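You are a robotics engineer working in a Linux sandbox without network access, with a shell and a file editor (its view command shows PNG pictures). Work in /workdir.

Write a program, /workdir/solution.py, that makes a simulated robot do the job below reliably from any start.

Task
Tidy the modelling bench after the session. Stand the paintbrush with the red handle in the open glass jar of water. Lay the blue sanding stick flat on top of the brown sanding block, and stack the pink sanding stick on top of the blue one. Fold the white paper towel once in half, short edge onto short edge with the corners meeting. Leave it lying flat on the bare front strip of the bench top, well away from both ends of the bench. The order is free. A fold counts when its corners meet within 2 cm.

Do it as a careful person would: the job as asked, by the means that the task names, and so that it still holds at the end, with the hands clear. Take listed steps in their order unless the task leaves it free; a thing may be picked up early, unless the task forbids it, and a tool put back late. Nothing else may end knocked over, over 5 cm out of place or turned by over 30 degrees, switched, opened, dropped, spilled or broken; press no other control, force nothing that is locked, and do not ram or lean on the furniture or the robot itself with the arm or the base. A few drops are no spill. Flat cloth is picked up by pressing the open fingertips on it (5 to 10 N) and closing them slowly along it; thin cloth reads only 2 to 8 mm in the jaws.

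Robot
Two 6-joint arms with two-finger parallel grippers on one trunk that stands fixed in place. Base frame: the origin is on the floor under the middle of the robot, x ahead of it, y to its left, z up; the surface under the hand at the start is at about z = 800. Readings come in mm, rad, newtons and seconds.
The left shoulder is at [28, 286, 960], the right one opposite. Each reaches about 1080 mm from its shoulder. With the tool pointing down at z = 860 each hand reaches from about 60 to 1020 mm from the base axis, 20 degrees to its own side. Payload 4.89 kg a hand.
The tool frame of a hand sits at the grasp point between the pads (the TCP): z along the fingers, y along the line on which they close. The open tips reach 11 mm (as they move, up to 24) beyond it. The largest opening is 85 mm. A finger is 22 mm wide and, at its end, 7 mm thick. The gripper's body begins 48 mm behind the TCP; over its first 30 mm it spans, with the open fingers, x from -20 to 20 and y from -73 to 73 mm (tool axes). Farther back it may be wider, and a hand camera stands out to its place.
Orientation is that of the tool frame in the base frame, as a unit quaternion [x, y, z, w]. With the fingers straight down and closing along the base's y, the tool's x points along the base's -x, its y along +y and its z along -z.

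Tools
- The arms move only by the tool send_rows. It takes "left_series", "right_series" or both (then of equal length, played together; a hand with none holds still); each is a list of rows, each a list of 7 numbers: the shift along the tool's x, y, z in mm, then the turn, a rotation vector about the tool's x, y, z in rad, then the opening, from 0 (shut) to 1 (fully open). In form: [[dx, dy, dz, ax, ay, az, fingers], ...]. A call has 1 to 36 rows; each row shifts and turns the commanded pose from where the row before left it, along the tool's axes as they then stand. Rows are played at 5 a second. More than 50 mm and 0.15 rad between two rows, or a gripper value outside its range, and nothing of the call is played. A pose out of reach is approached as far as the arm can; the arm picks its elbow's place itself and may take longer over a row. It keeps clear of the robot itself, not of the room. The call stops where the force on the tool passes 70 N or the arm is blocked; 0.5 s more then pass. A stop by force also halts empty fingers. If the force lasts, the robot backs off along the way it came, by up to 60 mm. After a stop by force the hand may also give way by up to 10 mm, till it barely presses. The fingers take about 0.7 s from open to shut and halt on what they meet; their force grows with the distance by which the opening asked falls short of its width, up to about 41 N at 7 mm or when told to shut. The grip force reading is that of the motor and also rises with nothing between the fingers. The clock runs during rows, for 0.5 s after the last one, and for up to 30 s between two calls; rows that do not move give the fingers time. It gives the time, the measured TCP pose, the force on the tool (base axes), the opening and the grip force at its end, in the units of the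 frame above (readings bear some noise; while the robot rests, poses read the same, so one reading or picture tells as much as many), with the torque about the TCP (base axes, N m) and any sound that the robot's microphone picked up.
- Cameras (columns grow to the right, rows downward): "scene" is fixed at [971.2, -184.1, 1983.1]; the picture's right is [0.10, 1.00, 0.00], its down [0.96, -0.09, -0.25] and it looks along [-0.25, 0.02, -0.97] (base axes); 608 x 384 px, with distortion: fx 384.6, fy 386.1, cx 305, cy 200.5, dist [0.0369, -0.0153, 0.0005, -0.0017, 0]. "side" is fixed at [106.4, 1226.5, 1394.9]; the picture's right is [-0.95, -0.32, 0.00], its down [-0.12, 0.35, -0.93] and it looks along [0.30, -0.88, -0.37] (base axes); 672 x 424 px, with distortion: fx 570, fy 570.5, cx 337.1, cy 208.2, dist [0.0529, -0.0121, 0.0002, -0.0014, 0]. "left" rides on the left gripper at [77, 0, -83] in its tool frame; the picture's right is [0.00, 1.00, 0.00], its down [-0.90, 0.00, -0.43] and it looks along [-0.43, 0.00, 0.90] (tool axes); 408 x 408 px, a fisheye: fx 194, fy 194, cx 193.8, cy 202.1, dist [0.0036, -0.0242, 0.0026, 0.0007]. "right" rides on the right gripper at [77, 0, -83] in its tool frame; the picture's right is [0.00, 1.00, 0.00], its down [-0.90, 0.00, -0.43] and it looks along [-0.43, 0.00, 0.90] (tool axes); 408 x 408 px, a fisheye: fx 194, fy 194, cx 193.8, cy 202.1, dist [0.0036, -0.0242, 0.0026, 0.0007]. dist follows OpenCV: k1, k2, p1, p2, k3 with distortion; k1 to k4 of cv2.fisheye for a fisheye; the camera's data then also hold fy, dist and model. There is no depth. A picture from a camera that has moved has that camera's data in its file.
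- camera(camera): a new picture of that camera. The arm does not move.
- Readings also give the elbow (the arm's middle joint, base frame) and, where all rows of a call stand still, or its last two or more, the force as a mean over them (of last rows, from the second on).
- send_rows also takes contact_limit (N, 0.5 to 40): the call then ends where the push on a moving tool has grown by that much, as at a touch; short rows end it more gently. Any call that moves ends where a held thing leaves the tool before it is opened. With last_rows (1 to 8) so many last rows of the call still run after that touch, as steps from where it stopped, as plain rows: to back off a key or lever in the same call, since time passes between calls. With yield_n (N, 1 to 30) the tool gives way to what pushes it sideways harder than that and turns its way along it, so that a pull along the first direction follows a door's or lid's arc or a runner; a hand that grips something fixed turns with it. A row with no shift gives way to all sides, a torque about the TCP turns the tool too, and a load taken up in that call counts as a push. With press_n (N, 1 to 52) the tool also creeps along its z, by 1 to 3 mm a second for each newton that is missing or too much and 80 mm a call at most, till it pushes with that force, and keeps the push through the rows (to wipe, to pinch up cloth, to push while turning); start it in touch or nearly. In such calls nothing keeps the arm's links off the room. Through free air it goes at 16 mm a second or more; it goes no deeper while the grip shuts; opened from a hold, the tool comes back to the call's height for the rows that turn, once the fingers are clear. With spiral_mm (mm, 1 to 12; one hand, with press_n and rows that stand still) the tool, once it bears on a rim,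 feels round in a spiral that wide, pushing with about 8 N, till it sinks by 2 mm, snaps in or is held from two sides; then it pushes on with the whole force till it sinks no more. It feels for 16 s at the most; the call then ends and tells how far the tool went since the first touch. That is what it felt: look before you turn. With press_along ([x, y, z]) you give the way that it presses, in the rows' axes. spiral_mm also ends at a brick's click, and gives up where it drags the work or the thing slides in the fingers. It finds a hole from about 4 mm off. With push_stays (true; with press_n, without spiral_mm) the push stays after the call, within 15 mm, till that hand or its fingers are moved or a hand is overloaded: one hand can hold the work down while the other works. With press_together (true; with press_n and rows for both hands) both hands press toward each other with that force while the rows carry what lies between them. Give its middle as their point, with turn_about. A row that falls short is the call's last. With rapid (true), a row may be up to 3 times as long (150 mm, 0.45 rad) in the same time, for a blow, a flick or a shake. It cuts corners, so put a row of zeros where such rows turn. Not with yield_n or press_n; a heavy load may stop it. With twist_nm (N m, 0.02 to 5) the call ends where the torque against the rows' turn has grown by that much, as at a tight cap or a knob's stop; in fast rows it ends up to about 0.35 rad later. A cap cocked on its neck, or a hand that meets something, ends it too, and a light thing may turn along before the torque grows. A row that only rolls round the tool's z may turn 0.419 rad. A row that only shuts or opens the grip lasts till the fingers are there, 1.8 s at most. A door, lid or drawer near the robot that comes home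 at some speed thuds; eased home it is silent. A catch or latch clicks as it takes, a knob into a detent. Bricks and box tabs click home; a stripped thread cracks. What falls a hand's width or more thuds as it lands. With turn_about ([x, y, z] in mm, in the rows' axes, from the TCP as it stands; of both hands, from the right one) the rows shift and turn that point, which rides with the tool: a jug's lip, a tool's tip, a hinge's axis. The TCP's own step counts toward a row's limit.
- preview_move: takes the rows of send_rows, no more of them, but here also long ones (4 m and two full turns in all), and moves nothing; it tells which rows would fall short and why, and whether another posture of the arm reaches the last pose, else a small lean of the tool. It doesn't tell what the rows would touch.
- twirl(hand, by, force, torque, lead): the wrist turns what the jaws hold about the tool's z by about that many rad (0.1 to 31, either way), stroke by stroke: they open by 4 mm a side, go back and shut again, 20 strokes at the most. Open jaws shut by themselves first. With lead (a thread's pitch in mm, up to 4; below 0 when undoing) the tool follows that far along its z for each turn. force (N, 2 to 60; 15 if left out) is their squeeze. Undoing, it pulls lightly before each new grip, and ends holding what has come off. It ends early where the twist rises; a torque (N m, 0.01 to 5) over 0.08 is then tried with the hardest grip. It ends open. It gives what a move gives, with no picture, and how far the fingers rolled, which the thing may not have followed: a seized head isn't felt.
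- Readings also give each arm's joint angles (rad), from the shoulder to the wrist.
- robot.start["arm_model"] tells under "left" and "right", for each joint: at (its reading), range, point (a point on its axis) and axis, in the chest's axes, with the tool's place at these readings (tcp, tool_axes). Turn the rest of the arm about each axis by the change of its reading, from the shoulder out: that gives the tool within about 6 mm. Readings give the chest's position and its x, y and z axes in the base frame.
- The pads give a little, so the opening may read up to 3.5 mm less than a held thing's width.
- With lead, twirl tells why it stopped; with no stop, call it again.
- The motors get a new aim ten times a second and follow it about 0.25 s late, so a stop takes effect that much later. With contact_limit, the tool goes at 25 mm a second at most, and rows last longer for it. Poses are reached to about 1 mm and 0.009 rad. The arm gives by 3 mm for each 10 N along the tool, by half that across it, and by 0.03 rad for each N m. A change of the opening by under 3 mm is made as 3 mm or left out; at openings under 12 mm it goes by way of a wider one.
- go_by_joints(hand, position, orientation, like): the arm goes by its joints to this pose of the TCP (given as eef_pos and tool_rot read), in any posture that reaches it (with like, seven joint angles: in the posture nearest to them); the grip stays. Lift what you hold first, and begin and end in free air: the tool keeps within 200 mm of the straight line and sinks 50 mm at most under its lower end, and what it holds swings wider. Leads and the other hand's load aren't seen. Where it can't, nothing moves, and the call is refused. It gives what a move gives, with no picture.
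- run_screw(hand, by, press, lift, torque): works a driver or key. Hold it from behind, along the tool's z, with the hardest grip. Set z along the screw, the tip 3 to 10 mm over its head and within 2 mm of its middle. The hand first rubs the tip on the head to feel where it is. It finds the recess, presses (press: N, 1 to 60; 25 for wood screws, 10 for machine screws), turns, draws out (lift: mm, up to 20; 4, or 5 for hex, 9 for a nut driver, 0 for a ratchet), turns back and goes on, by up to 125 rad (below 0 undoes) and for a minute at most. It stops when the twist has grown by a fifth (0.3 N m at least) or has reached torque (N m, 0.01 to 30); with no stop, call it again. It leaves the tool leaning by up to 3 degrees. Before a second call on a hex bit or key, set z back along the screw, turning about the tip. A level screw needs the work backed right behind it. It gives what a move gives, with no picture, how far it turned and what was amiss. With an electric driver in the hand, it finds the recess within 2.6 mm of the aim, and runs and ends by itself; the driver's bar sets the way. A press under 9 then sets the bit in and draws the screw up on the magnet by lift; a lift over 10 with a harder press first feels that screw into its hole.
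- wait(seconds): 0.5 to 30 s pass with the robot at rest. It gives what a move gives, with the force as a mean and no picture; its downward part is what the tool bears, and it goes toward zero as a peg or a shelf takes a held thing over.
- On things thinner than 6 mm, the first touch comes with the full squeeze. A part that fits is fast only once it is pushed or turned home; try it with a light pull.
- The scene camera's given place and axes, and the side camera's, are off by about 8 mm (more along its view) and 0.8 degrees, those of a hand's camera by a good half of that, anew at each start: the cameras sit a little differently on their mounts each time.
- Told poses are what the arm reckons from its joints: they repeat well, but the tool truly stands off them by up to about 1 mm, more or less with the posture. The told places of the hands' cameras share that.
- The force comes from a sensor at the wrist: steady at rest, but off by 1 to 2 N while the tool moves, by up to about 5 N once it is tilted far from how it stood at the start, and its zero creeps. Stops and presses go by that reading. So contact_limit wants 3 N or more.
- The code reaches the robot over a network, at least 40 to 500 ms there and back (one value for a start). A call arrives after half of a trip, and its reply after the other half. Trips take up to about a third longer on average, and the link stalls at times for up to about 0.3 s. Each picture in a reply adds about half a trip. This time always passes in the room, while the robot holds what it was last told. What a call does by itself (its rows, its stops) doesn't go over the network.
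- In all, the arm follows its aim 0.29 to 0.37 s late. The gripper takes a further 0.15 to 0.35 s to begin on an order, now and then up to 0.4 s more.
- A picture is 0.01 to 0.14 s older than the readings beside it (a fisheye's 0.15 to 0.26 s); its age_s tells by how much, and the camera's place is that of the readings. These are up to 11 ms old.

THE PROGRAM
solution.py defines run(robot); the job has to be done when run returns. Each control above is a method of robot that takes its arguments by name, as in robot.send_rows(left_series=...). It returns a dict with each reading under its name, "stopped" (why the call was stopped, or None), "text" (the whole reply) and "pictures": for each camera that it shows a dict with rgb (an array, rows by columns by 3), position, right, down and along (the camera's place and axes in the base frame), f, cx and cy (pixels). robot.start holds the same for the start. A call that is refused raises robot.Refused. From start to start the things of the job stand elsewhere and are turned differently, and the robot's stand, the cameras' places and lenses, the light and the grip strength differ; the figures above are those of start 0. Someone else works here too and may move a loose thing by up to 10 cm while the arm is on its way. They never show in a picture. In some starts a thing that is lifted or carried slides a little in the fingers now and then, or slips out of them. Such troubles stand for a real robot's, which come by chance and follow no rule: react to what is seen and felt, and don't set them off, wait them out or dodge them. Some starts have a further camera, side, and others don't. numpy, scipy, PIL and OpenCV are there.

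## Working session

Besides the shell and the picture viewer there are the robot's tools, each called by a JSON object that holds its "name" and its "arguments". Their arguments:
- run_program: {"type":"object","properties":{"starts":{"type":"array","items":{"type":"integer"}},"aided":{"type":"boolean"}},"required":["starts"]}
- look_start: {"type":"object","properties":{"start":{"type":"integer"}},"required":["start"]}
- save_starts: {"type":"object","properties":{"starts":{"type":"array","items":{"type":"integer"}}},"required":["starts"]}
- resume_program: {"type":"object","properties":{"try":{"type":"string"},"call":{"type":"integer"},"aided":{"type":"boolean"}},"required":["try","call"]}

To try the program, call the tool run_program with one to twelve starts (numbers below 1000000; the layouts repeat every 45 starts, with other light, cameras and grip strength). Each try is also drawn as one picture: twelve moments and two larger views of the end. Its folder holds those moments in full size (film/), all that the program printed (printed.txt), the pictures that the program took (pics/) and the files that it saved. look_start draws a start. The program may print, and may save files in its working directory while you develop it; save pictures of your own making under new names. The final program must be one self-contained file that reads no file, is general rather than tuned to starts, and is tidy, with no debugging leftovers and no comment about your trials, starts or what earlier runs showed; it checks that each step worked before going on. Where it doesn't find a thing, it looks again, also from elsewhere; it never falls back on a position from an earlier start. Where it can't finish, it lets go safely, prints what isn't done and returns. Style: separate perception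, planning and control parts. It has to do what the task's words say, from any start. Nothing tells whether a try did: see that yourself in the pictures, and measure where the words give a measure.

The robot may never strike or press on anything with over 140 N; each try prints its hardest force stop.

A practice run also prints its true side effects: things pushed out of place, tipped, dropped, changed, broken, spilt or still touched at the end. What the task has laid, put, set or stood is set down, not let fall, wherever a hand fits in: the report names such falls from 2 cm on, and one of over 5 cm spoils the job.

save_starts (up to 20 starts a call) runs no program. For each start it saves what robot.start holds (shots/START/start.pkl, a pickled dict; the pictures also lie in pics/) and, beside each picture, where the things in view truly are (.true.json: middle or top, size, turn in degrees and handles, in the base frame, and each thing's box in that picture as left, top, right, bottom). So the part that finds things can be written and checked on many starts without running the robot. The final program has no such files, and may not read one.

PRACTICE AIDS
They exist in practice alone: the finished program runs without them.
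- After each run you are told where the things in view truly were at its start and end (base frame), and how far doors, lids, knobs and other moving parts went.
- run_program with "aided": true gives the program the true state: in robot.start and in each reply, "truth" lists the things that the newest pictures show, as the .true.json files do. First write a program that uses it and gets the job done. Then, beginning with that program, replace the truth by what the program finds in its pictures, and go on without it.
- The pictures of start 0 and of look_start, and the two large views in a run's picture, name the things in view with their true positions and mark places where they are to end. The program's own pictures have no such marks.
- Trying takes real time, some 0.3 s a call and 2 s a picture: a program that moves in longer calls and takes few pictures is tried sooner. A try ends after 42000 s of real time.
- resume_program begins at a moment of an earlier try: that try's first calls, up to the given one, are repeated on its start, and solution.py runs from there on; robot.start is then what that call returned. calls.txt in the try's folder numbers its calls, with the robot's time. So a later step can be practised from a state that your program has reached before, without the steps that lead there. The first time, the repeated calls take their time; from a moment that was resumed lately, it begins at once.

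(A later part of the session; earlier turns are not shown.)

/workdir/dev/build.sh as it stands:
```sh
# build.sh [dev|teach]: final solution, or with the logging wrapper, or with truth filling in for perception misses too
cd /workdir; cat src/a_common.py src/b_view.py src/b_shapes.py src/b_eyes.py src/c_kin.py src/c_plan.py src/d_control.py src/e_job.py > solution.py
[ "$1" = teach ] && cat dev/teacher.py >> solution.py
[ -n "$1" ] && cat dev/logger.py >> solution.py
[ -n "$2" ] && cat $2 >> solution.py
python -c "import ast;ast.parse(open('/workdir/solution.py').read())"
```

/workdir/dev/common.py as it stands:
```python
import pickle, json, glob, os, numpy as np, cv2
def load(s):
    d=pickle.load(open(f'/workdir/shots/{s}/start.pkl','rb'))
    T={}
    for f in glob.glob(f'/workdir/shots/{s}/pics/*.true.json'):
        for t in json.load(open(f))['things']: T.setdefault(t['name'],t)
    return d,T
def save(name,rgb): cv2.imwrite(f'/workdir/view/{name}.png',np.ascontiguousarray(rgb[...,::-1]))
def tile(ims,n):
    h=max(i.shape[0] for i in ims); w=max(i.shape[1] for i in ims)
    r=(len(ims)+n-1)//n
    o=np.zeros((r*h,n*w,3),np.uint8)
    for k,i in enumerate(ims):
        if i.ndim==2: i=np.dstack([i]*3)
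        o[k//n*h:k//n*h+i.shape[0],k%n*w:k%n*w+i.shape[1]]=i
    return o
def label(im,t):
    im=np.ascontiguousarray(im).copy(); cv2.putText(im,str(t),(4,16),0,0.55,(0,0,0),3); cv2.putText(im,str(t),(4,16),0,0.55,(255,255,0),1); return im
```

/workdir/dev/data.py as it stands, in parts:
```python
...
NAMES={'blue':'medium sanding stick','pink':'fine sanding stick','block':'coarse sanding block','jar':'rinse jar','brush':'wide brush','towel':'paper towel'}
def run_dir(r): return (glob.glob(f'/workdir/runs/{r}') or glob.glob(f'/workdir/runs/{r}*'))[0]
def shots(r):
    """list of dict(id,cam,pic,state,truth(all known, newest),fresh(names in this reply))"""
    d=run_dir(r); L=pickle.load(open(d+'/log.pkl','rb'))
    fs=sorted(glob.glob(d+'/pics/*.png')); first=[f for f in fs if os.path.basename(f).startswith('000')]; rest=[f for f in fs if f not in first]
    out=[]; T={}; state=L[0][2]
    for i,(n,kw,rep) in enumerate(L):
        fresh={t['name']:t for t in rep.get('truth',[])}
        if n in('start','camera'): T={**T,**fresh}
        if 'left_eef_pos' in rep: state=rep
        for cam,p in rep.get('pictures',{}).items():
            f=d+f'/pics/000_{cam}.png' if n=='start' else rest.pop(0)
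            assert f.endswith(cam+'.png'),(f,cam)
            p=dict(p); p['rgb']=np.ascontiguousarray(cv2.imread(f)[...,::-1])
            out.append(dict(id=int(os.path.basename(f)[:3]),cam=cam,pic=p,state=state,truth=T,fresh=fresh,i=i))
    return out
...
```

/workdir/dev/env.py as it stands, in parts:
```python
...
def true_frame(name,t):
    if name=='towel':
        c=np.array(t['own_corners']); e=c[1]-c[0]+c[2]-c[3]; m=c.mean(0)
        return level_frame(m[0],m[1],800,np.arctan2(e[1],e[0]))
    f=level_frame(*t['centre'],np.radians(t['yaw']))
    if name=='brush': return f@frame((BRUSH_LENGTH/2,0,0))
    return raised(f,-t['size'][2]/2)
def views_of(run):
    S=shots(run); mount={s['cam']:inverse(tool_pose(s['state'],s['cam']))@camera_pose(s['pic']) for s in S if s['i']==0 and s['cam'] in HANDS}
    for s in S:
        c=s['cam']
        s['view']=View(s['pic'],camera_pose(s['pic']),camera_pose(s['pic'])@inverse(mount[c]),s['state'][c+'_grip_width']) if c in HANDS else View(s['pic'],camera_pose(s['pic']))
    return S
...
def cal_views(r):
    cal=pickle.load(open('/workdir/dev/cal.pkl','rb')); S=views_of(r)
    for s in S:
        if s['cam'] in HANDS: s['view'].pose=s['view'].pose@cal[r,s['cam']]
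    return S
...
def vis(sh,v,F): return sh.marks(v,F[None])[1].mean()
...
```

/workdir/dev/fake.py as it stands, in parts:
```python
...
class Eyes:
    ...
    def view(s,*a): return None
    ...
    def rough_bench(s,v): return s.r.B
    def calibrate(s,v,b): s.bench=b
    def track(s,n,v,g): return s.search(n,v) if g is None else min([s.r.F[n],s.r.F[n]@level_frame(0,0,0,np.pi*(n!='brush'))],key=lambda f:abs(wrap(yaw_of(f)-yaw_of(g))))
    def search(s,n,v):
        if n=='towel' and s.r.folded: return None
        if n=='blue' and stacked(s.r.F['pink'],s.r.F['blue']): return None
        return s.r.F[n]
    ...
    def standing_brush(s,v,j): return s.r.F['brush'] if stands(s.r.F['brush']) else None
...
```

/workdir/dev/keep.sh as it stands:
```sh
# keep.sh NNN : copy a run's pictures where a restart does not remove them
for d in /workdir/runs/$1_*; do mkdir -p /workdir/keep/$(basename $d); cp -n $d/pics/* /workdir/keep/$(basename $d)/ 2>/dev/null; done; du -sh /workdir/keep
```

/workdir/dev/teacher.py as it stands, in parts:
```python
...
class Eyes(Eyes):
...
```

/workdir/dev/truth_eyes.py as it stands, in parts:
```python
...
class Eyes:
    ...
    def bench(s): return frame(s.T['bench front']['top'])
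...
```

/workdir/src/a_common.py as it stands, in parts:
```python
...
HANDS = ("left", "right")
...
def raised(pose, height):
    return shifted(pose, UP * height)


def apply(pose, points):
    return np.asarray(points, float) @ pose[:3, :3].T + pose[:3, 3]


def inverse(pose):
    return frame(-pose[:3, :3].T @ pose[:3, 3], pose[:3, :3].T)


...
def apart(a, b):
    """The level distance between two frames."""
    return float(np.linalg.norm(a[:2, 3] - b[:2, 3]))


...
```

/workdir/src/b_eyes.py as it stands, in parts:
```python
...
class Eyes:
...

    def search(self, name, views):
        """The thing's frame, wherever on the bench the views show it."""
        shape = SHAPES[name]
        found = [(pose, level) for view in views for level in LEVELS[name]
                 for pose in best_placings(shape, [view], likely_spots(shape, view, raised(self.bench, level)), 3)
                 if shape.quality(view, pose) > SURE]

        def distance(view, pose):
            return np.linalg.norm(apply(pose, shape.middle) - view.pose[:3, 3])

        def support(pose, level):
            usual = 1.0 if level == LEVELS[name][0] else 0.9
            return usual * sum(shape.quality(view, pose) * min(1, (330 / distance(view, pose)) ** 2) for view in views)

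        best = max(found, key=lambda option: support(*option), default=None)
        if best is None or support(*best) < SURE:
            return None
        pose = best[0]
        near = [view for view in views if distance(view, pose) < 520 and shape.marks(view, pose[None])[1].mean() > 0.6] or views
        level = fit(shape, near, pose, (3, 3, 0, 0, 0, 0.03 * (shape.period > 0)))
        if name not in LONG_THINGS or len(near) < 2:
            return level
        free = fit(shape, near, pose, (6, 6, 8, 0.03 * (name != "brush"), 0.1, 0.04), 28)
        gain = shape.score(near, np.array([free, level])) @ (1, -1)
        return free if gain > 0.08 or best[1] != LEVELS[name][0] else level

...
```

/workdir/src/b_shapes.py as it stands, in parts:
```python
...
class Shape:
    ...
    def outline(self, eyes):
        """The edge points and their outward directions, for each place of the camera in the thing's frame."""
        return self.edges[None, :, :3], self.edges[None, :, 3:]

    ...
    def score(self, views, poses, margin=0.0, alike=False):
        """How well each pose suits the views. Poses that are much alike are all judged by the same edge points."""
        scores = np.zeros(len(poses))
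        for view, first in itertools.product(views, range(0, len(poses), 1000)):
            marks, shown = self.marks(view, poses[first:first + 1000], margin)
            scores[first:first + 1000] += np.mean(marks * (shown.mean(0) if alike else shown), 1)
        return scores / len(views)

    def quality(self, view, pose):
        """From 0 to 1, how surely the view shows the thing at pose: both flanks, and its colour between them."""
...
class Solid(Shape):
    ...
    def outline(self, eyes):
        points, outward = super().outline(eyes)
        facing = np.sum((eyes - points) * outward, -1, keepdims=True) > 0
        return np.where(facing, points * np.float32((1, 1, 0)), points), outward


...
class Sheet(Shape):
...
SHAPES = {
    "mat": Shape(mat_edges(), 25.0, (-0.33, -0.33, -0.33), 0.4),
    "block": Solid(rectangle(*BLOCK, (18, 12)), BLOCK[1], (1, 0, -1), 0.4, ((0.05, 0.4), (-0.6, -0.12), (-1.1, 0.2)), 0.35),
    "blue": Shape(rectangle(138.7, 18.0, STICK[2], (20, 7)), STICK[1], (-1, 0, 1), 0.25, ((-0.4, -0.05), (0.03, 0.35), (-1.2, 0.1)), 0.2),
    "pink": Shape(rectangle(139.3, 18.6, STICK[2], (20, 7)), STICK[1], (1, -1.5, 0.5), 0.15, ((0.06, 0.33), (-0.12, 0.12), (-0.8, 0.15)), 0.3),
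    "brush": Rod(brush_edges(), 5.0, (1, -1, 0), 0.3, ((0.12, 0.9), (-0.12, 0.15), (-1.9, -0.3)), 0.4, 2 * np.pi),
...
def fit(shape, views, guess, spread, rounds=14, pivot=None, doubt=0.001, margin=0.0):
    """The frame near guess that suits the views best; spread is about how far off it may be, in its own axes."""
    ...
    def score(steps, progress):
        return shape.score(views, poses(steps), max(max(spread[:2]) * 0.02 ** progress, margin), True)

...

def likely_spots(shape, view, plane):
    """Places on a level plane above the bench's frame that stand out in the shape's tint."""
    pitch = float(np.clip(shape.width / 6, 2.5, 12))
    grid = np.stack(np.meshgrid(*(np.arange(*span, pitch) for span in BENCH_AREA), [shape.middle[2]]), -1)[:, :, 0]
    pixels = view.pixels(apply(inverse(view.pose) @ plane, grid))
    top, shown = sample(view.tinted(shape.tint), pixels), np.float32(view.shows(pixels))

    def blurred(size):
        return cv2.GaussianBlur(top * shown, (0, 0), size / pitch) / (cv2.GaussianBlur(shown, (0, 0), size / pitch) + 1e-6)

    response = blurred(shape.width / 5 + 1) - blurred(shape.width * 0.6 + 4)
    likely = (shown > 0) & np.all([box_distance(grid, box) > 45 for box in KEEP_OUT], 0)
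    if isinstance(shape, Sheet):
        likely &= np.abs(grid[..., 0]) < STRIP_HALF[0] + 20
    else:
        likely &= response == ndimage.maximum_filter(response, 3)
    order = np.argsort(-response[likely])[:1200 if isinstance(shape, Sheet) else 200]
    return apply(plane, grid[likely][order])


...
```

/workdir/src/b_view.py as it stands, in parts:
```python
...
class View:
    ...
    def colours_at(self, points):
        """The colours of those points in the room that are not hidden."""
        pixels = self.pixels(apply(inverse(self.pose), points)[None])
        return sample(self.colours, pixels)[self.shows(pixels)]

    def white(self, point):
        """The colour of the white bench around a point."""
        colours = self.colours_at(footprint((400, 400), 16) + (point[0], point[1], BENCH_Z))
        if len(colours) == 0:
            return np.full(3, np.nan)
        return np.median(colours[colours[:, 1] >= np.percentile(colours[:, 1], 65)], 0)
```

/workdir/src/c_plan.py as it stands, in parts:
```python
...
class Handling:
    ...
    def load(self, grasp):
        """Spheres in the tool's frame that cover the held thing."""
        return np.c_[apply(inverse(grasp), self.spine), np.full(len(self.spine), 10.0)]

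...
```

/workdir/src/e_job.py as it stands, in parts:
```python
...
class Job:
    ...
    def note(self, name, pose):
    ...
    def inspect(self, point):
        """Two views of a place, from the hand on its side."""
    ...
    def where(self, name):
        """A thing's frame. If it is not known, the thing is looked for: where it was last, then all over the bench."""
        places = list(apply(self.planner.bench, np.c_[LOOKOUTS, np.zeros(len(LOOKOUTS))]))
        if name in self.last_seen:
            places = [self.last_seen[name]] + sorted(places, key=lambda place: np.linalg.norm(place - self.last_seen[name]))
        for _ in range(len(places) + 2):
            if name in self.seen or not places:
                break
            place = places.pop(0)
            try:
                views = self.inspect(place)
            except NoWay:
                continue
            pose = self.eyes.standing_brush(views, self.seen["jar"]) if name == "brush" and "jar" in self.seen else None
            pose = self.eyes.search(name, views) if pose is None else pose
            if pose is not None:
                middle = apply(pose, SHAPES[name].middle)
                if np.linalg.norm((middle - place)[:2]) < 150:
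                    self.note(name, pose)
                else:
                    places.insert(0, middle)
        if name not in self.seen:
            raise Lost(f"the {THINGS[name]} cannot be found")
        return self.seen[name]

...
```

```bash
cd /workdir && python - <<'E'
p='/workdir/src/b_shapes.py'; s=open(p).read()
s=s.replace('''def likely_spots(shape, view, plane):
    """Places on a level plane above the bench's frame that stand out in the shape's tint."""''','''def likely_spots(shape, view, plane, around=None):
    """Places on a level plane above the bench's frame that stand out in the shape's tint, anywhere or around a point."""''')
s=s.replace('''    if isinstance(shape, Sheet):
        likely &= np.abs(grid''','''    if around is not None:
        likely &= np.linalg.norm((apply(plane, grid) - around)[..., :2], axis=-1) < SEARCH_RADIUS
    if isinstance(shape, Sheet):
        likely &= np.abs(grid''')
s=s.replace('''def likely_spots(''','''SEARCH_RADIUS = 190.0


def likely_spots(''')
open(p,'w').write(s)
p='/workdir/src/b_eyes.py'; s=open(p).read()
s=s.replace('''    def search(self, name, views):
        """The thing's frame, wherever on the bench the views show it."""''','''    def search(self, name, views, around=None):
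        """The thing's frame, wherever on the bench, or around a point, the views show it."""''')
s=s.replace("raised(self.bench, level)), 3)","raised(self.bench, level), around), 3)")
open(p,'w').write(s)
p='/workdir/src/e_job.py'; s=open(p).read()
a=s.index("        for _ in range(len(places) + 2):"); b=s.index("        if name not in self.seen:\n            raise Lost")
s=s[:a]+'''        for place in places:
            if name in self.seen:
                break
            with suppress(NoWay):
                views = self.inspect(place)
                pose = self.eyes.standing_brush(views, self.seen["jar"]) if name == "brush" and "jar" in self.seen else None
                self.note(name, self.eyes.search(name, views, place) if pose is None else pose)
'''+s[b:]
open(p,'w').write(s)
p='/workdir/dev/fake.py'; s=open(p).read()
s=s.replace("def search(s,n,v):","def search(s,n,v,a=None):")
open(p,'w').write(s)
p='/workdir/dev/data.py'; s=open(p).read()
s=s.replace("def run_dir(r): return (glob.glob(f'/workdir/runs/{r}') or glob.glob(f'/workdir/runs/{r}*'))[0]","def run_dir(r): return sorted(glob.glob(f'/workdir/runs/{r}*'))[0]")
s=s.replace("    fs=sorted(glob.glob(d+'/pics/*.png'))","    d=d+'/pics' if glob.glob(d+'/pics/*.png') else d.replace('/runs/','/keep/')\n    fs=sorted(glob.glob(d+'/*.png'))").replace("d+f'/pics/000_{cam}.png'","d+f'/000_{cam}.png'")
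s=s[:s.index('RUNS9')]+"def runs(*ns): return [os.path.basename(p) for n in ns for p in sorted(glob.glob(f'/workdir/runs/{n:03d}_*'))]\n"
open(p,'w').write(s)
E
sh dev/build.sh teach; cd dev; python fake.py 0 2 28
```

```text
0 1.6s sim 214s pics 50 blR piL piR brR The bench is tidy.
2 1.7s sim 174s pics 45 blR piR brR The bench is tidy.
28 1.6s sim 173s pics 45 blR piR brR The bench is tidy.
```

{"name": "run_program", "arguments": {"starts": [0,2,28,3,5,10], "aided": true}}

```text
start 0: the program ran to its end; ended at 280 s after 135 calls; force stops 0; side effects: none; picture: runs/012_start0/film.png
truly, at the start (base frame, mm): wide brush middle [520.0, -399.0, 804.0], turned 165.0 degrees; rinse jar middle [661.0, -426.0, 837.0], turned -100.0 degrees; medium sanding stick middle [467.0, 245.0, 804.0], turned 130.0 degrees; coarse sanding block middle [967.0, -163.0, 817.0], turned -157.0 degrees; fine sanding stick middle [528.0, 447.0, 804.0], turned 157.0 degrees; paper towel middle [570.0, 0.0, 801.0], its own corners [[436.0, -86.0, 803.0], [714.0, -69.0, 804.0], [705.0, 86.0, 800.0], [426.0, 69.0, 803.0]], 100% lying open; bench front top [545.0, -50.0, 800.0], turned -90.0 degrees; booth fan switch middle [804.0, -536.0, 831.0], turned to -13.0 degrees (shut -13.0, open 13.0); booth light switch middle [804.0, -564.0, 831.0], turned to -13.0 degrees (shut -13.0, open 13.0); round brush middle [801.0, -444.0, 804.0], turned 4.0 degrees; fine brush middle [810.0, -477.0, 804.0], turned 7.0 degrees; display base middle [780.0, -325.0, 810.0], turned -90.0 degrees; twin booster model middle [803.0, 47.0, 818.0], turned -126.0 degrees; unpainted model wing middle [750.0, 375.0, 802.0], turned -95.0 degrees; black clamp handle middle [825.0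, 305.0, 807.0], turned to -0.0 degrees (shut 0.0, open 40.0); spring clamp middle [837.0, 317.0, 807.0], turned -52.0 degrees
truly, at the end (base frame, mm): wide brush middle [687.0, -426.0, 883.0], turned 178.0 degrees; rinse jar middle [661.0, -426.0, 837.0], turned -100.0 degrees; medium sanding stick middle [967.0, -162.0, 836.0], turned -157.0 degrees; coarse sanding block middle [967.0, -163.0, 817.0], turned -157.0 degrees; fine sanding stick middle [968.0, -163.0, 844.0], turned 23.0 degrees; paper towel middle [543.0, 3.0, 803.0], its own corners [[483.0, -74.0, 805.0], [480.0, -80.0, 800.0], [470.0, 75.0, 800.0], [482.0, 81.0, 805.0]], 47% lying open; bench front top [545.0, -50.0, 800.0], turned -90.0 degrees; paint shaker plug middle [550.0, 803.0, 880.0], turned 0.0 degrees; vice screw bar middle [395.0, -840.0, 846.0], turned to 0.0 degrees (shut 0.0, open 200.0); vice jaw middle [482.0, -840.0, 850.0], slid to 0.0 (shut 0.0, open 80.0); paint shaker cord middle [666.0, 704.0, 807.0]; stirring stick middle [715.0, 470.0, 801.0], turned -87.0 degrees; reflector lamp plug middle [665.0, 803.0, 880.0], turned 0.0 degrees
truly, parts that move: booth fan switch turns from -13 (shut) to 13 (open) degrees: -13 at the start, -13 to -13 on the way, -13 at the end; booth light switch turns from -13 (shut) to 13 (open) degrees: -13 at the start, -13 to -13 on the way, -13 at the end; black clamp handle turns from 0 (shut) to 40 (open) degrees: -0 at the start, -0 to -0 on the way, -0 at the end; daylight lamp switch turns from -13 (shut) to 13 (open) degrees: 13 at the start, 13 to 13 on the way, 13 at the end; vice screw bar turns from 0 (shut) to 200 (open) degrees: 0 at the start, 0 to 0 on the way, 0 at the end; vice jaw slides from 0 (shut) to 80 (open) mm: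 0 at the start, 0 to 0 on the way, 0 at the end; shaker switch turns from -13 (shut) to 13 (open) degrees: -13 at the start, -13 to -13 on the way, -13 at the end
MISS 129 search jar (194, [724.0, -243.0, 800.0])
The bench is tidy.
real 2004 cpu 28

start 2: the program ran to its end; ended at 326 s after 138 calls; force stops 0; side effects: none; picture: runs/012_start2/film.png
truly, at the start (base frame, mm): wide brush middle [471.0, -525.0, 804.0], turned 105.0 degrees; rinse jar middle [505.0, -261.0, 837.0], turned 9.0 degrees; medium sanding stick middle [540.0, 305.0, 804.0], turned -174.0 degrees; coarse sanding block middle [769.0, -172.0, 817.0], turned -15.0 degrees; fine sanding stick middle [336.0, 405.0, 804.0], turned 120.0 degrees; paper towel middle [470.0, -50.0, 801.0], its own corners [[336.0, -136.0, 803.0], [614.0, -119.0, 804.0], [605.0, 36.0, 800.0], [326.0, 19.0, 803.0]], 100% lying open; bench front top [445.0, -100.0, 800.0], turned -90.0 degrees; display base middle [680.0, -375.0, 810.0], turned -90.0 degrees; round brush middle [701.0, -494.0, 804.0], turned 4.0 degrees; fine brush middle [710.0, -527.0, 804.0], turned 7.0 degrees; booth light switch middle [703.0, -614.0, 831.0], turned to -13.0 degrees (shut -13.0, open 13.0); thinner cap middle [985.0, -455.0, 918.0], turned -80.0 degrees; cement brush cap middle [975.0, -375.0, 831.0], turned -98.0 degrees; twin booster model middle [703.0, -4.0, 818.0], turned -126.0 degrees
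truly, at the end (base frame, mm): wide brush middle [530.0, -262.0, 883.0], turned 177.0 degrees; rinse jar middle [505.0, -261.0, 837.0], turned 9.0 degrees; medium sanding stick middle [770.0, -173.0, 836.0], turned -15.0 degrees; coarse sanding block middle [770.0, -172.0, 817.0], turned -15.0 degrees; fine sanding stick middle [769.0, -172.0, 844.0], turned 165.0 degrees; paper towel middle [459.0, -49.0, 803.0], its own corners [[400.0, -125.0, 808.0], [394.0, -126.0, 800.0], [394.0, 29.0, 800.0], [404.0, 29.0, 811.0]], 45% lying open; bench front top [445.0, -100.0, 800.0], turned -90.0 degrees; paint shaker cord middle [566.0, 654.0, 807.0]; stirring stick middle [615.0, 420.0, 801.0], turned -87.0 degrees; shaker switch middle [698.0, 516.0, 832.0], turned to -13.0 degrees (shut -13.0, open 13.0); reflector lamp cord middle [608.0, 709.0, 809.0]; coarse sanding stick middle [675.0, 470.0, 804.0], turned -93.0 degrees; booth fan switch middle [703.0, -586.0, 831.0], turned to -13.0 degrees (shut -13.0, open 13.0); booth light switch middle [703.0, -614.0, 831.0], turned to -13.0 degrees (shut -13.0, open 13.0); round brush middle [701.0, -494.0, 804.0], turned 4.0 degrees; fine brush middle [710.0, -527.0, 804.0], turned 7.0 degrees
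truly, parts that move: booth light switch turns from -13 (shut) to 13 (open) degrees: -13 at the start, -13 to -13 on the way, -13 at the end; black clamp handle turns from 0 (shut) to 40 (open) degrees: -0 at the start, -0 to -0 on the way, -0 at the end; booth fan switch turns from -13 (shut) to 13 (open) degrees: -13 at the start, -13 to -13 on the way, -13 at the end; shaker switch turns from -13 (shut) to 13 (open) degrees: -13 at the start, -13 to -13 on the way, -13 at the end; shaker jar holder turns from -50 (shut) to 50 (open) degrees: 0 at the start, 0 to 0 on the way, 0 at the end; vice jaw slides from 0 (shut) to 80 (open) mm: 0 at the start, 0 to 0 on the way, 0 at the end
MISS 51 track pink None
Setback: a hand has no hold on the towel
MISS 75 search towel None
MISS 78 track towel None
MISS 81 track towel None
MISS 128 folded
MISS 132 search jar None
The bench is tidy.
real 2793 cpu 32

start 28: the program ran to its end; ended at 252 s after 116 calls; force stops 0; side effects: none; picture: runs/012_start28/film.png
truly, at the start (base frame, mm): wide brush middle [288.0, -199.0, 804.0], turned 89.0 degrees; rinse jar middle [278.0, -433.0, 837.0], turned 100.0 degrees; medium sanding stick middle [388.0, 454.0, 804.0], turned -79.0 degrees; coarse sanding block middle [764.0, -163.0, 817.0], turned -115.0 degrees; fine sanding stick middle [339.0, 223.0, 804.0], turned -156.0 degrees; paper towel middle [420.0, 0.0, 801.0], its own corners [[286.0, -86.0, 803.0], [564.0, -69.0, 804.0], [555.0, 86.0, 800.0], [276.0, 69.0, 803.0]], 100% lying open; bench front top [395.0, -50.0, 800.0], turned -90.0 degrees; twin booster model middle [653.0, 47.0, 818.0], turned -126.0 degrees; display base middle [630.0, -325.0, 810.0], turned -90.0 degrees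; round brush middle [651.0, -444.0, 804.0], turned 4.0 degrees; booth fan switch middle [654.0, -536.0, 831.0], turned to -13.0 degrees (shut -13.0, open 13.0); fine brush middle [660.0, -477.0, 804.0], turned 7.0 degrees; curled sandpaper middle [710.0, 23.0, 804.0], its own corners [[710.0, 52.0, 802.0], [684.0, 12.0, 802.0], [711.0, -5.0, 802.0], [737.0, 35.0, 802.0]], 100% lying open; black clamp handle middle [675.0, 305.0, 807.0], turned to -0.0 degrees (shut 0.0, open 40.0); booth light switch middle [654.0, -564.0, 831.0], turned to -13.0 degrees (shut -13.0, open 13.0); spring clamp middle [687.0, 317.0, 807.0], turned -52.0 degrees
truly, at the end (base frame, mm): wide brush middle [267.0, -456.0, 883.0], turned 63.0 degrees; rinse jar middle [278.0, -433.0, 837.0], turned 100.0 degrees; medium sanding stick middle [764.0, -165.0, 836.0], turned -115.0 degrees; coarse sanding block middle [764.0, -163.0, 817.0], turned -115.0 degrees; fine sanding stick middle [765.0, -165.0, 844.0], turned -114.0 degrees; paper towel middle [390.0, -2.0, 802.0], its own corners [[334.0, -86.0, 804.0], [330.0, -81.0, 800.0], [322.0, 74.0, 800.0], [318.0, 68.0, 804.0]], 47% lying open; bench front top [395.0, -50.0, 800.0], turned -90.0 degrees; stirring stick middle [565.0, 470.0, 801.0], turned -87.0 degrees; paint shaker cord middle [516.0, 704.0, 807.0]; shaker switch middle [648.0, 566.0, 832.0], turned to -13.0 degrees (shut -13.0, open 13.0); coarse sanding stick middle [625.0, 520.0, 804.0], turned -93.0 degrees; booth fan switch middle [654.0, -536.0, 831.0], turned to -13.0 degrees (shut -13.0, open 13.0); booth light switch middle [654.0, -564.0, 831.0], turned to -13.0 degrees (shut -13.0, open 13.0); reflector lamp plug middle [515.0, 803.0, 880.0], turned 0.0 degrees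; unpainted model wing middle [600.0, 375.0, 802.0], turned -95.0 degrees; fine brush middle [660.0, -477.0, 804.0], turned 7.0 degrees
truly, parts that move: booth fan switch turns from -13 (shut) to 13 (open) degrees: -13 at the start, -13 to -13 on the way, -13 at the end; black clamp handle turns from 0 (shut) to 40 (open) degrees: -0 at the start, -0 to -0 on the way, -0 at the end; booth light switch turns from -13 (shut) to 13 (open) degrees: -13 at the start, -13 to -13 on the way, -13 at the end; shaker switch turns from -13 (shut) to 13 (open) degrees: -13 at the start, -13 to -13 on the way, -13 at the end; shaker jar holder turns from -50 (shut) to 50 (open) degrees: 0 at the start, 0 to 0 on the way, 0 at the end
MISS 110 search jar None
The bench is tidy.
real 1883 cpu 30

start 3: the program ran to its end; ended at 269 s after 115 calls; force stops 0; side effects: none; picture: runs/012_start3/film.png
truly, at the start (base frame, mm): wide brush middle [598.0, -204.0, 804.0], turned 162.0 degrees; rinse jar middle [513.0, -385.0, 837.0], turned -35.0 degrees; medium sanding stick middle [485.0, 434.0, 804.0], turned 5.0 degrees; coarse sanding block middle [793.0, -195.0, 817.0], turned -35.0 degrees; fine sanding stick middle [533.0, 282.0, 804.0], turned -61.0 degrees; paper towel middle [570.0, 0.0, 801.0], its own corners [[436.0, -86.0, 803.0], [714.0, -69.0, 804.0], [705.0, 86.0, 800.0], [426.0, 69.0, 803.0]], 100% lying open; bench front top [545.0, -50.0, 800.0], turned -90.0 degrees; twin booster model middle [803.0, 46.0, 818.0], turned -126.0 degrees; display base middle [780.0, -325.0, 810.0], turned -90.0 degrees; unpainted model wing middle [750.0, 375.0, 802.0], turned -95.0 degrees; black clamp handle middle [825.0, 305.0, 807.0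], turned to -0.0 degrees (shut 0.0, open 40.0); curled sandpaper middle [860.0, 23.0, 804.0], its own corners [[860.0, 52.0, 802.0], [834.0, 12.0, 802.0], [861.0, -6.0, 802.0], [887.0, 35.0, 802.0]], 100% lying open
truly, at the end (base frame, mm): wide brush middle [537.0, -392.0, 883.0], turned 162.0 degrees; rinse jar middle [513.0, -385.0, 837.0], turned -35.0 degrees; medium sanding stick middle [792.0, -194.0, 836.0], turned 129.0 degrees; coarse sanding block middle [793.0, -195.0, 817.0], turned -35.0 degrees; fine sanding stick middle [791.0, -195.0, 844.0], turned -51.0 degrees; paper towel middle [543.0, -2.0, 802.0], its own corners [[487.0, -85.0, 804.0], [483.0, -86.0, 800.0], [469.0, 69.0, 800.0], [473.0, 69.0, 804.0]], 49% lying open; bench front top [545.0, -50.0, 800.0], turned -90.0 degrees; paint shaker plug middle [550.0, 803.0, 880.0], turned 0.0 degrees; vice screw bar middle [395.0, -840.0, 846.0], turned to 0.0 degrees (shut 0.0, open 200.0); vice jaw middle [482.0, -840.0, 850.0], slid to 0.0 (shut 0.0, open 80.0); paint shaker cord middle [666.0, 704.0, 807.0]; stirring stick middle [715.0, 470.0, 801.0], turned -87.0 degrees; reflector lamp plug middle [665.0, 803.0, 880.0], turned 0.0 degrees
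truly, parts that move: black clamp handle turns from 0 (shut) to 40 (open) degrees: -0 at the start, -0 to -0 on the way, -0 at the end; booth fan switch turns from -13 (shut) to 13 (open) degrees: -13 at the start, -13 to -13 on the way, -13 at the end; booth light switch turns from -13 (shut) to 13 (open) degrees: -13 at the start, -13 to -13 on the way, -13 at the end; vice screw bar turns from 0 (shut) to 200 (open) degrees: 0 at the start, 0 to 0 on the way, 0 at the end; vice jaw slides from 0 (shut) to 80 (open) mm: 0 at the start, 0 to 0 on the way, 0 at the end; shaker switch turns from -13 (shut) to 13 (open) degrees: -13 at the start, -13 to -13 on the way, -13 at the end
MISS 109 search jar None
The bench is tidy.
real 1888 cpu 29

start 5: the program ran to its end; ended at 241 s after 115 calls; force stops 0; side effects: none; picture: runs/012_start5/film.png
truly, at the start (base frame, mm): wide brush middle [530.0, -399.0, 804.0], turned 87.0 degrees; rinse jar middle [672.0, -233.0, 837.0], turned 89.0 degrees; medium sanding stick middle [693.0, 284.0, 804.0], turned -95.0 degrees; coarse sanding block middle [885.0, -154.0, 817.0], turned -148.0 degrees; fine sanding stick middle [650.0, 179.0, 804.0], turned -7.0 degrees; paper towel middle [620.0, 0.0, 801.0], its own corners [[486.0, -86.0, 803.0], [764.0, -69.0, 804.0], [755.0, 86.0, 800.0], [476.0, 68.0, 803.0]], 100% lying open; bench front top [595.0, -50.0, 800.0], turned -90.0 degrees; display base middle [830.0, -325.0, 810.0], turned -90.0 degrees; round brush middle [851.0, -444.0, 804.0], turned 4.0 degrees; booth fan switch middle [854.0, -536.0, 831.0], turned to -13.0 degrees (shut -13.0, open 13.0); fine brush middle [860.0, -477.0, 804.0], turned 7.0 degrees; booth light switch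 middle [854.0, -564.0, 831.0], turned to -13.0 degrees (shut -13.0, open 13.0); unpainted model wing middle [800.0, 375.0, 802.0], turned -95.0 degrees; black clamp handle middle [875.0, 305.0, 807.0], turned to -0.0 degrees (shut 0.0, open 40.0); twin booster model middle [853.0, 46.0, 818.0], turned -126.0 degrees; spring clamp middle [887.0, 317.0, 807.0], turned -52.0 degrees
truly, at the end (base frame, mm): wide brush middle [697.0, -226.0, 883.0], turned -163.0 degrees; rinse jar middle [672.0, -233.0, 837.0], turned 89.0 degrees; medium sanding stick middle [883.0, -155.0, 836.0], turned -148.0 degrees; coarse sanding block middle [885.0, -154.0, 817.0], turned -148.0 degrees; fine sanding stick middle [883.0, -155.0, 844.0], turned -148.0 degrees; paper towel middle [590.0, -1.0, 802.0], its own corners [[532.0, -84.0, 804.0], [529.0, -83.0, 800.0], [519.0, 72.0, 800.0], [522.0, 71.0, 804.0]], 47% lying open; bench front top [595.0, -50.0, 800.0], turned -90.0 degrees; vice screw bar middle [445.0, -840.0, 846.0], turned to 0.0 degrees (shut 0.0, open 200.0); vice jaw middle [532.0, -840.0, 850.0], slid to 0.0 (shut 0.0, open 80.0)
truly, parts that move: booth fan switch turns from -13 (shut) to 13 (open) degrees: -13 at the start, -13 to -13 on the way, -13 at the end; booth light switch turns from -13 (shut) to 13 (open) degrees: -13 at the start, -13 to -13 on the way, -13 at the end; black clamp handle turns from 0 (shut) to 40 (open) degrees: -0 at the start, -0 to -0 on the way, -0 at the end; vice jaw slides from 0 (shut) to 80 (open) mm: 0 at the start, 0 to 0 on the way, 0 at the end; vice screw bar turns from 0 (shut) to 200 (open) degrees: 0 at the start, 0 to 0 on the way, 0 at the end
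MISS 52 track pink None
MISS 109 search jar None
The bench is tidy.
real 1656 cpu 26

start 10: the program ran to its end; ended at 239 s after 114 calls; force stops 0; side effects: none; picture: runs/012_start10/film.png
truly, at the start (base frame, mm): wide brush middle [314.0, -467.0, 804.0], turned 69.0 degrees; rinse jar middle [500.0, -469.0, 837.0], turned 67.0 degrees; medium sanding stick middle [368.0, 419.0, 804.0], turned -178.0 degrees; coarse sanding block middle [634.0, -185.0, 817.0], turned 90.0 degrees; fine sanding stick middle [376.0, 326.0, 804.0], turned 38.0 degrees; paper towel middle [420.0, 0.0, 801.0], its own corners [[286.0, -86.0, 803.0], [564.0, -69.0, 804.0], [555.0, 86.0, 800.0], [276.0, 69.0, 803.0]], 100% lying open; bench front top [395.0, -50.0, 800.0], turned -90.0 degrees; twin booster model middle [653.0, 46.0, 818.0], turned -126.0 degrees; curled sandpaper middle [710.0, 23.0, 804.0], its own corners [[710.0, 52.0, 802.0], [684.0, 12.0, 802.0], [711.0, -6.0, 802.0], [737.0, 35.0, 802.0]], 100% lying open; display base middle [630.0, -325.0, 810.0], turned -90.0 degrees; cutting mat middle [722.0, 1.0, 801.0], turned -90.0 degrees; round brush middle [651.0, -444.0, 804.0], turned 4.0 degrees; black clamp handle middle [675.0, 305.0, 807.0], turned to -0.0 degrees (shut 0.0, open 40.0)
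truly, at the end (base frame, mm): wide brush middle [514.0, -490.0, 883.0], turned 126.0 degrees; rinse jar middle [500.0, -469.0, 837.0], turned 67.0 degrees; medium sanding stick middle [633.0, -185.0, 836.0], turned 90.0 degrees; coarse sanding block middle [634.0, -185.0, 817.0], turned 90.0 degrees; fine sanding stick middle [632.0, -185.0, 844.0], turned 89.0 degrees; paper towel middle [388.0, 0.0, 801.0], its own corners [[329.0, -83.0, 804.0], [325.0, -78.0, 800.0], [321.0, 77.0, 800.0], [318.0, 71.0, 804.0]], 47% lying open; bench front top [395.0, -50.0, 800.0], turned -90.0 degrees; stirring stick middle [565.0, 470.0, 801.0], turned -87.0 degrees; paint shaker cord middle [516.0, 704.0, 807.0]; shaker switch middle [648.0, 566.0, 832.0], turned to -13.0 degrees (shut -13.0, open 13.0); coarse sanding stick middle [625.0, 520.0, 804.0], turned -93.0 degrees; unpainted model wing middle [600.0, 375.0, 802.0], turned -95.0 degrees; fine brush middle [660.0, -477.0, 804.0], turned 7.0 degrees; round brush middle [651.0, -444.0, 804.0], turned 4.0 degrees; shaker jar holder middle [715.0, 600.0, 872.0], turned to 0.0 degrees (shut -50.0, open 50.0); vice jaw middle [332.0, -840.0, 850.0], slid to 0.0 (shut 0.0, open 80.0)
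truly, parts that move: black clamp handle turns from 0 (shut) to 40 (open) degrees: -0 at the start, -0 to -0 on the way, -0 at the end; booth fan switch turns from -13 (shut) to 13 (open) degrees: -13 at the start, -13 to -13 on the way, -13 at the end; booth light switch turns from -13 (shut) to 13 (open) degrees: -13 at the start, -13 to -13 on the way, -13 at the end; shaker switch turns from -13 (shut) to 13 (open) degrees: -13 at the start, -13 to -13 on the way, -13 at the end; shaker jar holder turns from -50 (shut) to 50 (open) degrees: 0 at the start, 0 to 0 on the way, 0 at the end; vice jaw slides from 0 (shut) to 80 (open) mm: 0 at the start, 0 to 0 on the way, 0 at the end; vice screw bar turns from 0 (shut) to 200 (open) degrees: 0 at the start, 0 to 0 on the way, 0 at the end
MISS 108 search jar None
The bench is tidy.
real 1754 cpu 29
```

```bash
cd /workdir/dev && sh keep.sh 012 && cat > byc.py <<'E'
# byc.py cols scale crop RUN:call[,call..] ... -> view/sheet.png
import sys
from data import *; from common import *
ims=[]
for a in sys.argv[4:]:
    r,c=a.split(':'); S={s['i']:s for s in shots(r)}
    for i in map(int,c.split(',')):
        i=min(S,key=lambda k:abs(k-i)); im=S[i]['pic']['rgb']
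        if sys.argv[3]!='-': x0,y0,x1,y1=map(int,sys.argv[3].split(',')); im=im[y0:y1,x0:x1]
        sc=float(sys.argv[2]); ims.append(label(cv2.resize(im,None,fx=sc,fy=sc,interpolation=cv2.INTER_CUBIC),f"{r.split('start')[-1]}:{i}{S[i]['cam'][0]}"))
save('sheet',tile(ims,int(sys.argv[1])))
E
python byc.py 4 1.3 60,40,340,320 012_start0:127,129 012_start2:130,132 012_start28:108,110 012_start3:107,109 012_start5:107,109 012_start10:106,108
```

```text
69M	/workdir/keep
```

View /workdir/view/sheet.png

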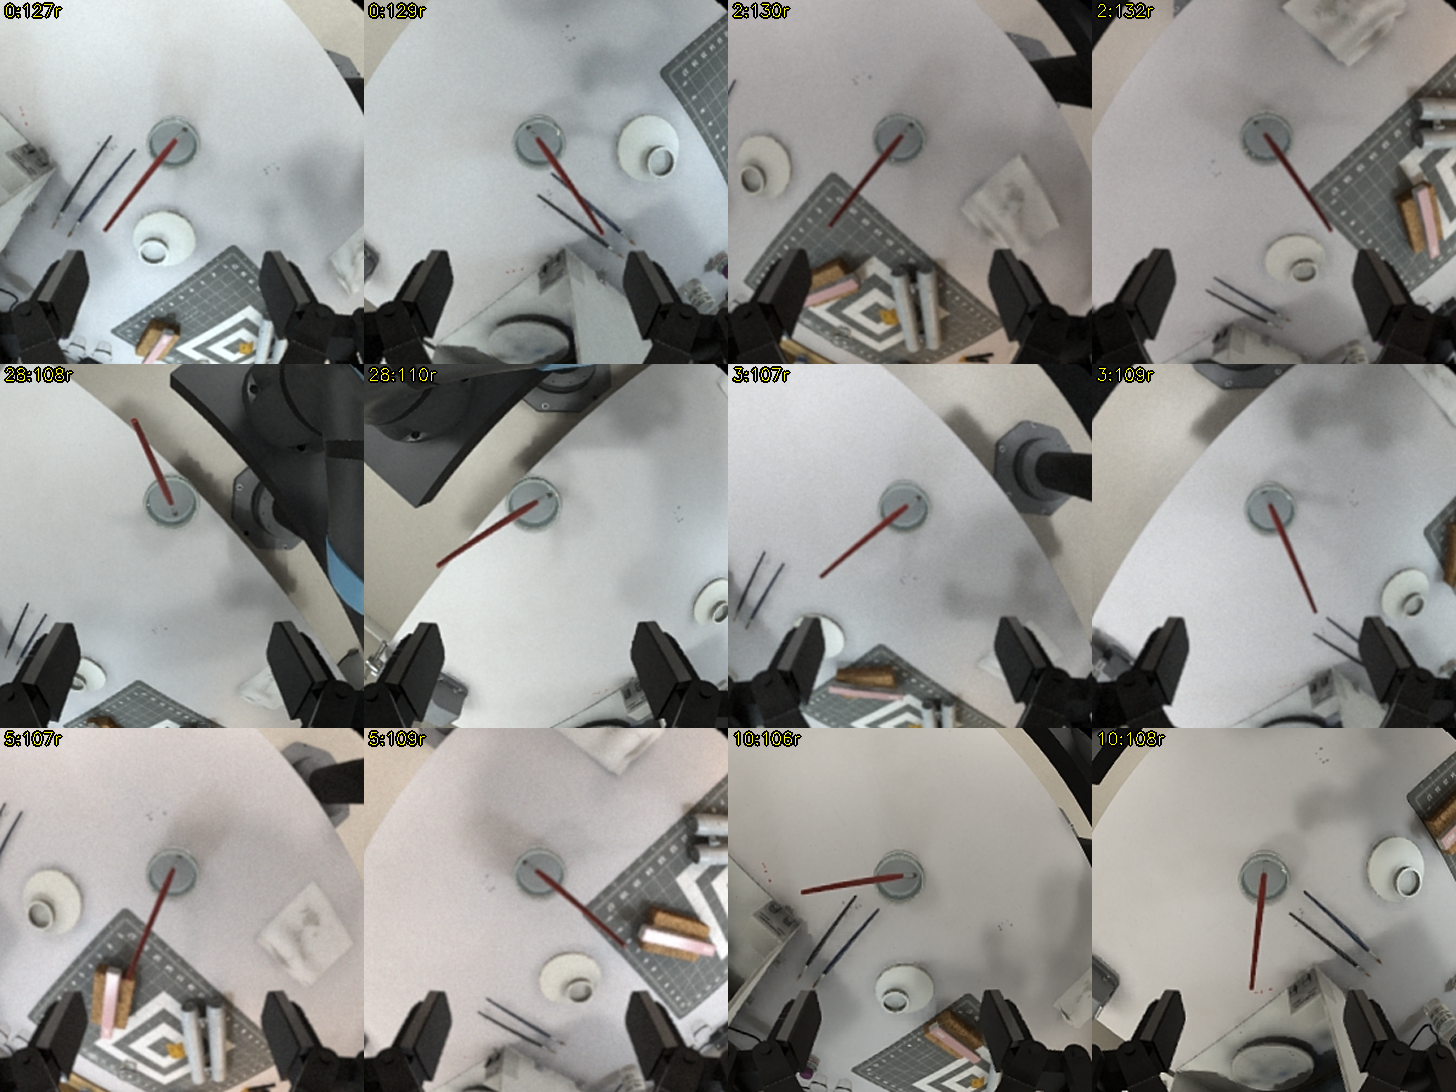

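```bash
cd /workdir/dev && cat > mkcal.py <<'E'
# mkcal.py N.. : mount calibration of each try of these runs, kept in cal.pkl
from env import *
cal=pickle.load(open('cal.pkl','rb'))
for r in runs(*map(int,sys.argv[1:])):
    if (r,'left') in cal: continue
    S=views_of(r); H=[s for s in S if s['cam'] in HANDS and s['i']>0][:6]
    V={h:[s['view'] for s in H if s['cam']==h] for h in HANDS}
    e=Eyes.__new__(Eyes); e.errors=dict.fromkeys(HANDS,np.eye(4))
    e.calibrate(V,e.rough_bench([s['view'] for s in S if s['i']==0]))
    for h in HANDS: cal[r,h]=e.errors[h]
    cal[r,'bench']=e.bench; print(r,np.round(e.bench[:3,3],1))
pickle.dump(cal,open('cal.pkl','wb'))
E
python mkcal.py 12; cat >> env.py <<'E'
def eyes_of(r):
    e=Eyes.__new__(Eyes); e.bench=pickle.load(open('/workdir/dev/cal.pkl','rb'))[r,'bench']; return e
def body(sh,view,pose):
    points,outward=sh.outline(np.float32(inverse(pose)@view.pose)[None,None,:3,3])
    inside=np.concatenate([(points-k*sh.width*outward)[0] for k in(.15,.4)])
    b=(view.colours_at(apply(pose,inside))-view.white(apply(pose,sh.middle)))@np.array([[1,0,0],[-1,-1,1],[0,1,0]])
    return np.round(np.median(b,0),2) if len(b) else None
E
cat > t18.py <<'E'
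from env import *
for r in runs(12):
    S=[s for s in cal_views(r) if s['cam'] in HANDS]; o=[]
    for s in S:
        if NAMES['jar'] not in s['fresh']: continue
        F=true_frame('jar',s['fresh'][NAMES['jar']]); sh=SHAPES['jar']; v=s['view']; d=np.linalg.norm(v.pose[:3,3]-F[:3,3])
        if d>420 or vis(sh,v,F)<.5: continue
        P=fit(sh,[v],F,(3,3,0,0,0,0))
        o.append(f"{s['i']}:d{d:.0f} q{sh.quality(v,P):.2f} s{sh.score([v],P[None])[0]:.2f} e{apart(P,F):.1f}")
    print(r,' | '.join(o))
E
python t18.py
```

```text
012_start0 [545.1 -50.6 800. ]
012_start10 [393.4 -51.2 800. ]
012_start2 [444.3 -99.8 800. ]
012_start28 [395.4 -50.5 800. ]
012_start3 [543.5 -50.6 800. ]
012_start5 [594.5 -50.4 800. ]
012_start0 0:d420 q0.69 s0.75 e0.5 | 3:d417 q0.68 s0.72 e2.7 | 6:d337 q0.72 s0.49 e0.6 | 12:d395 q0.72 s0.76 e0.4 | 102:d237 q0.72 s0.79 e0.8 | 104:d215 q0.76 s0.82 e1.1 | 113:d235 q0.00 s0.56 e0.4 | 127:d340 q0.00 s0.62 e0.7 | 129:d341 q0.00 s0.59 e0.6 | 131:d340 q0.00 s0.66 e0.4 | 133:d338 q0.00 s0.60 e0.5
012_start10 6:d360 q0.75 s0.39 e0.3 | 12:d406 q0.78 s0.81 e1.5 | 71:d275 q0.73 s0.78 e0.2 | 73:d234 q0.77 s0.60 e0.3 | 79:d242 q0.67 s0.73 e0.4 | 81:d237 q0.82 s0.86 e2.2 | 83:d215 q0.82 s0.86 e2.3 | 92:d237 q0.00 s0.63 e1.3 | 106:d349 q0.00 s0.61 e1.9 | 108:d347 q0.00 s0.61 e1.2 | 110:d348 q0.00 s0.63 e0.7 | 112:d344 q0.00 s0.72 e1.5
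012_start2 0:d402 q0.76 s0.79 e1.1 | 3:d339 q0.68 s0.74 e1.1 | 6:d295 q0.77 s0.78 e0.6 | 9:d304 q0.77 s0.78 e0.8 | 12:d406 q0.70 s0.75 e1.3 | 54:d250 q0.70 s0.80 e0.4 | 57:d180 q0.00 s0.40 e0.6 | 69:d334 q0.81 s0.82 e0.1 | 73:d333 q0.80 s0.81 e0.5 | 78:d249 q0.74 s0.82 e0.5 | 81:d183 q0.00 s0.40 e0.6 | 92:d255 q0.75 s0.81 e0.7 | 105:d235 q0.80 s0.81 e1.8 | 107:d216 q0.80 s0.81 e2.3 | 116:d234 q0.59 s0.60 e1.5 | 120:d379 q0.00 s0.46 e2.6 | 124:d379 q0.00 s0.46 e0.6 | 126:d337 q0.00 s0.64 e1.0 | 130:d337 q0.00 s0.64 e1.4 | 132:d337 q0.00 s0.66 e1.4 | 134:d336 q0.00 s0.66 e0.3 | 136:d335 q0.00 s0.71 e3.0
012_start28 12:d357 q0.77 s0.85 e1.5 | 83:d230 q0.83 s0.74 e1.5 | 85:d208 q0.82 s0.89 e2.4 | 94:d225 q0.59 s0.62 e1.4 | 108:d330 q0.00 s0.65 e1.3 | 110:d329 q0.00 s0.63 e1.3 | 112:d333 q0.00 s0.67 e1.3 | 114:d329 q0.00 s0.63 e0.8
012_start3 6:d391 q0.71 s0.73 e3.4 | 12:d359 q0.85 s0.86 e1.2 | 32:d412 q0.73 s0.74 e3.5 | 72:d280 q0.73 s0.75 e1.8 | 80:d251 q0.00 s0.32 e2.1 | 82:d240 q0.77 s0.80 e3.7 | 84:d217 q0.80 s0.80 e3.6 | 93:d237 q0.00 s0.62 e3.0 | 107:d342 q0.00 s0.60 e2.9 | 109:d343 q0.39 s0.58 e3.0 | 111:d342 q0.00 s0.58 e1.7 | 113:d340 q0.48 s0.68 e3.6
012_start5 3:d338 q0.65 s0.72 e1.3 | 6:d291 q0.71 s0.74 e1.2 | 9:d310 q0.77 s0.71 e1.5 | 12:d404 q0.65 s0.71 e0.8 | 55:d256 q0.79 s0.79 e0.5 | 69:d261 q0.78 s0.78 e0.9 | 72:d284 q0.61 s0.66 e1.2 | 82:d232 q0.67 s0.76 e2.0 | 84:d211 q0.70 s0.76 e2.8 | 93:d230 q0.00 s0.63 e1.5 | 97:d324 q0.00 s0.36 e2.2 | 101:d325 q0.00 s0.39 e2.0 | 103:d356 q0.00 s0.57 e1.0 | 105:d402 q0.00 s0.47 e2.8 | 107:d336 q0.00 s0.60 e0.3 | 109:d338 q0.00 s0.59 e2.0 | 111:d335 q0.00 s0.64 e0.3 | 113:d336 q0.00 s0.59 e2.3
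```

```bash
cd /workdir/dev && python byc.py 4 0.9 - 012_start2:43,45,51,55,56,59,60,70,72,77,78,80,81,95,96,128 
```

```text
(no output)
```

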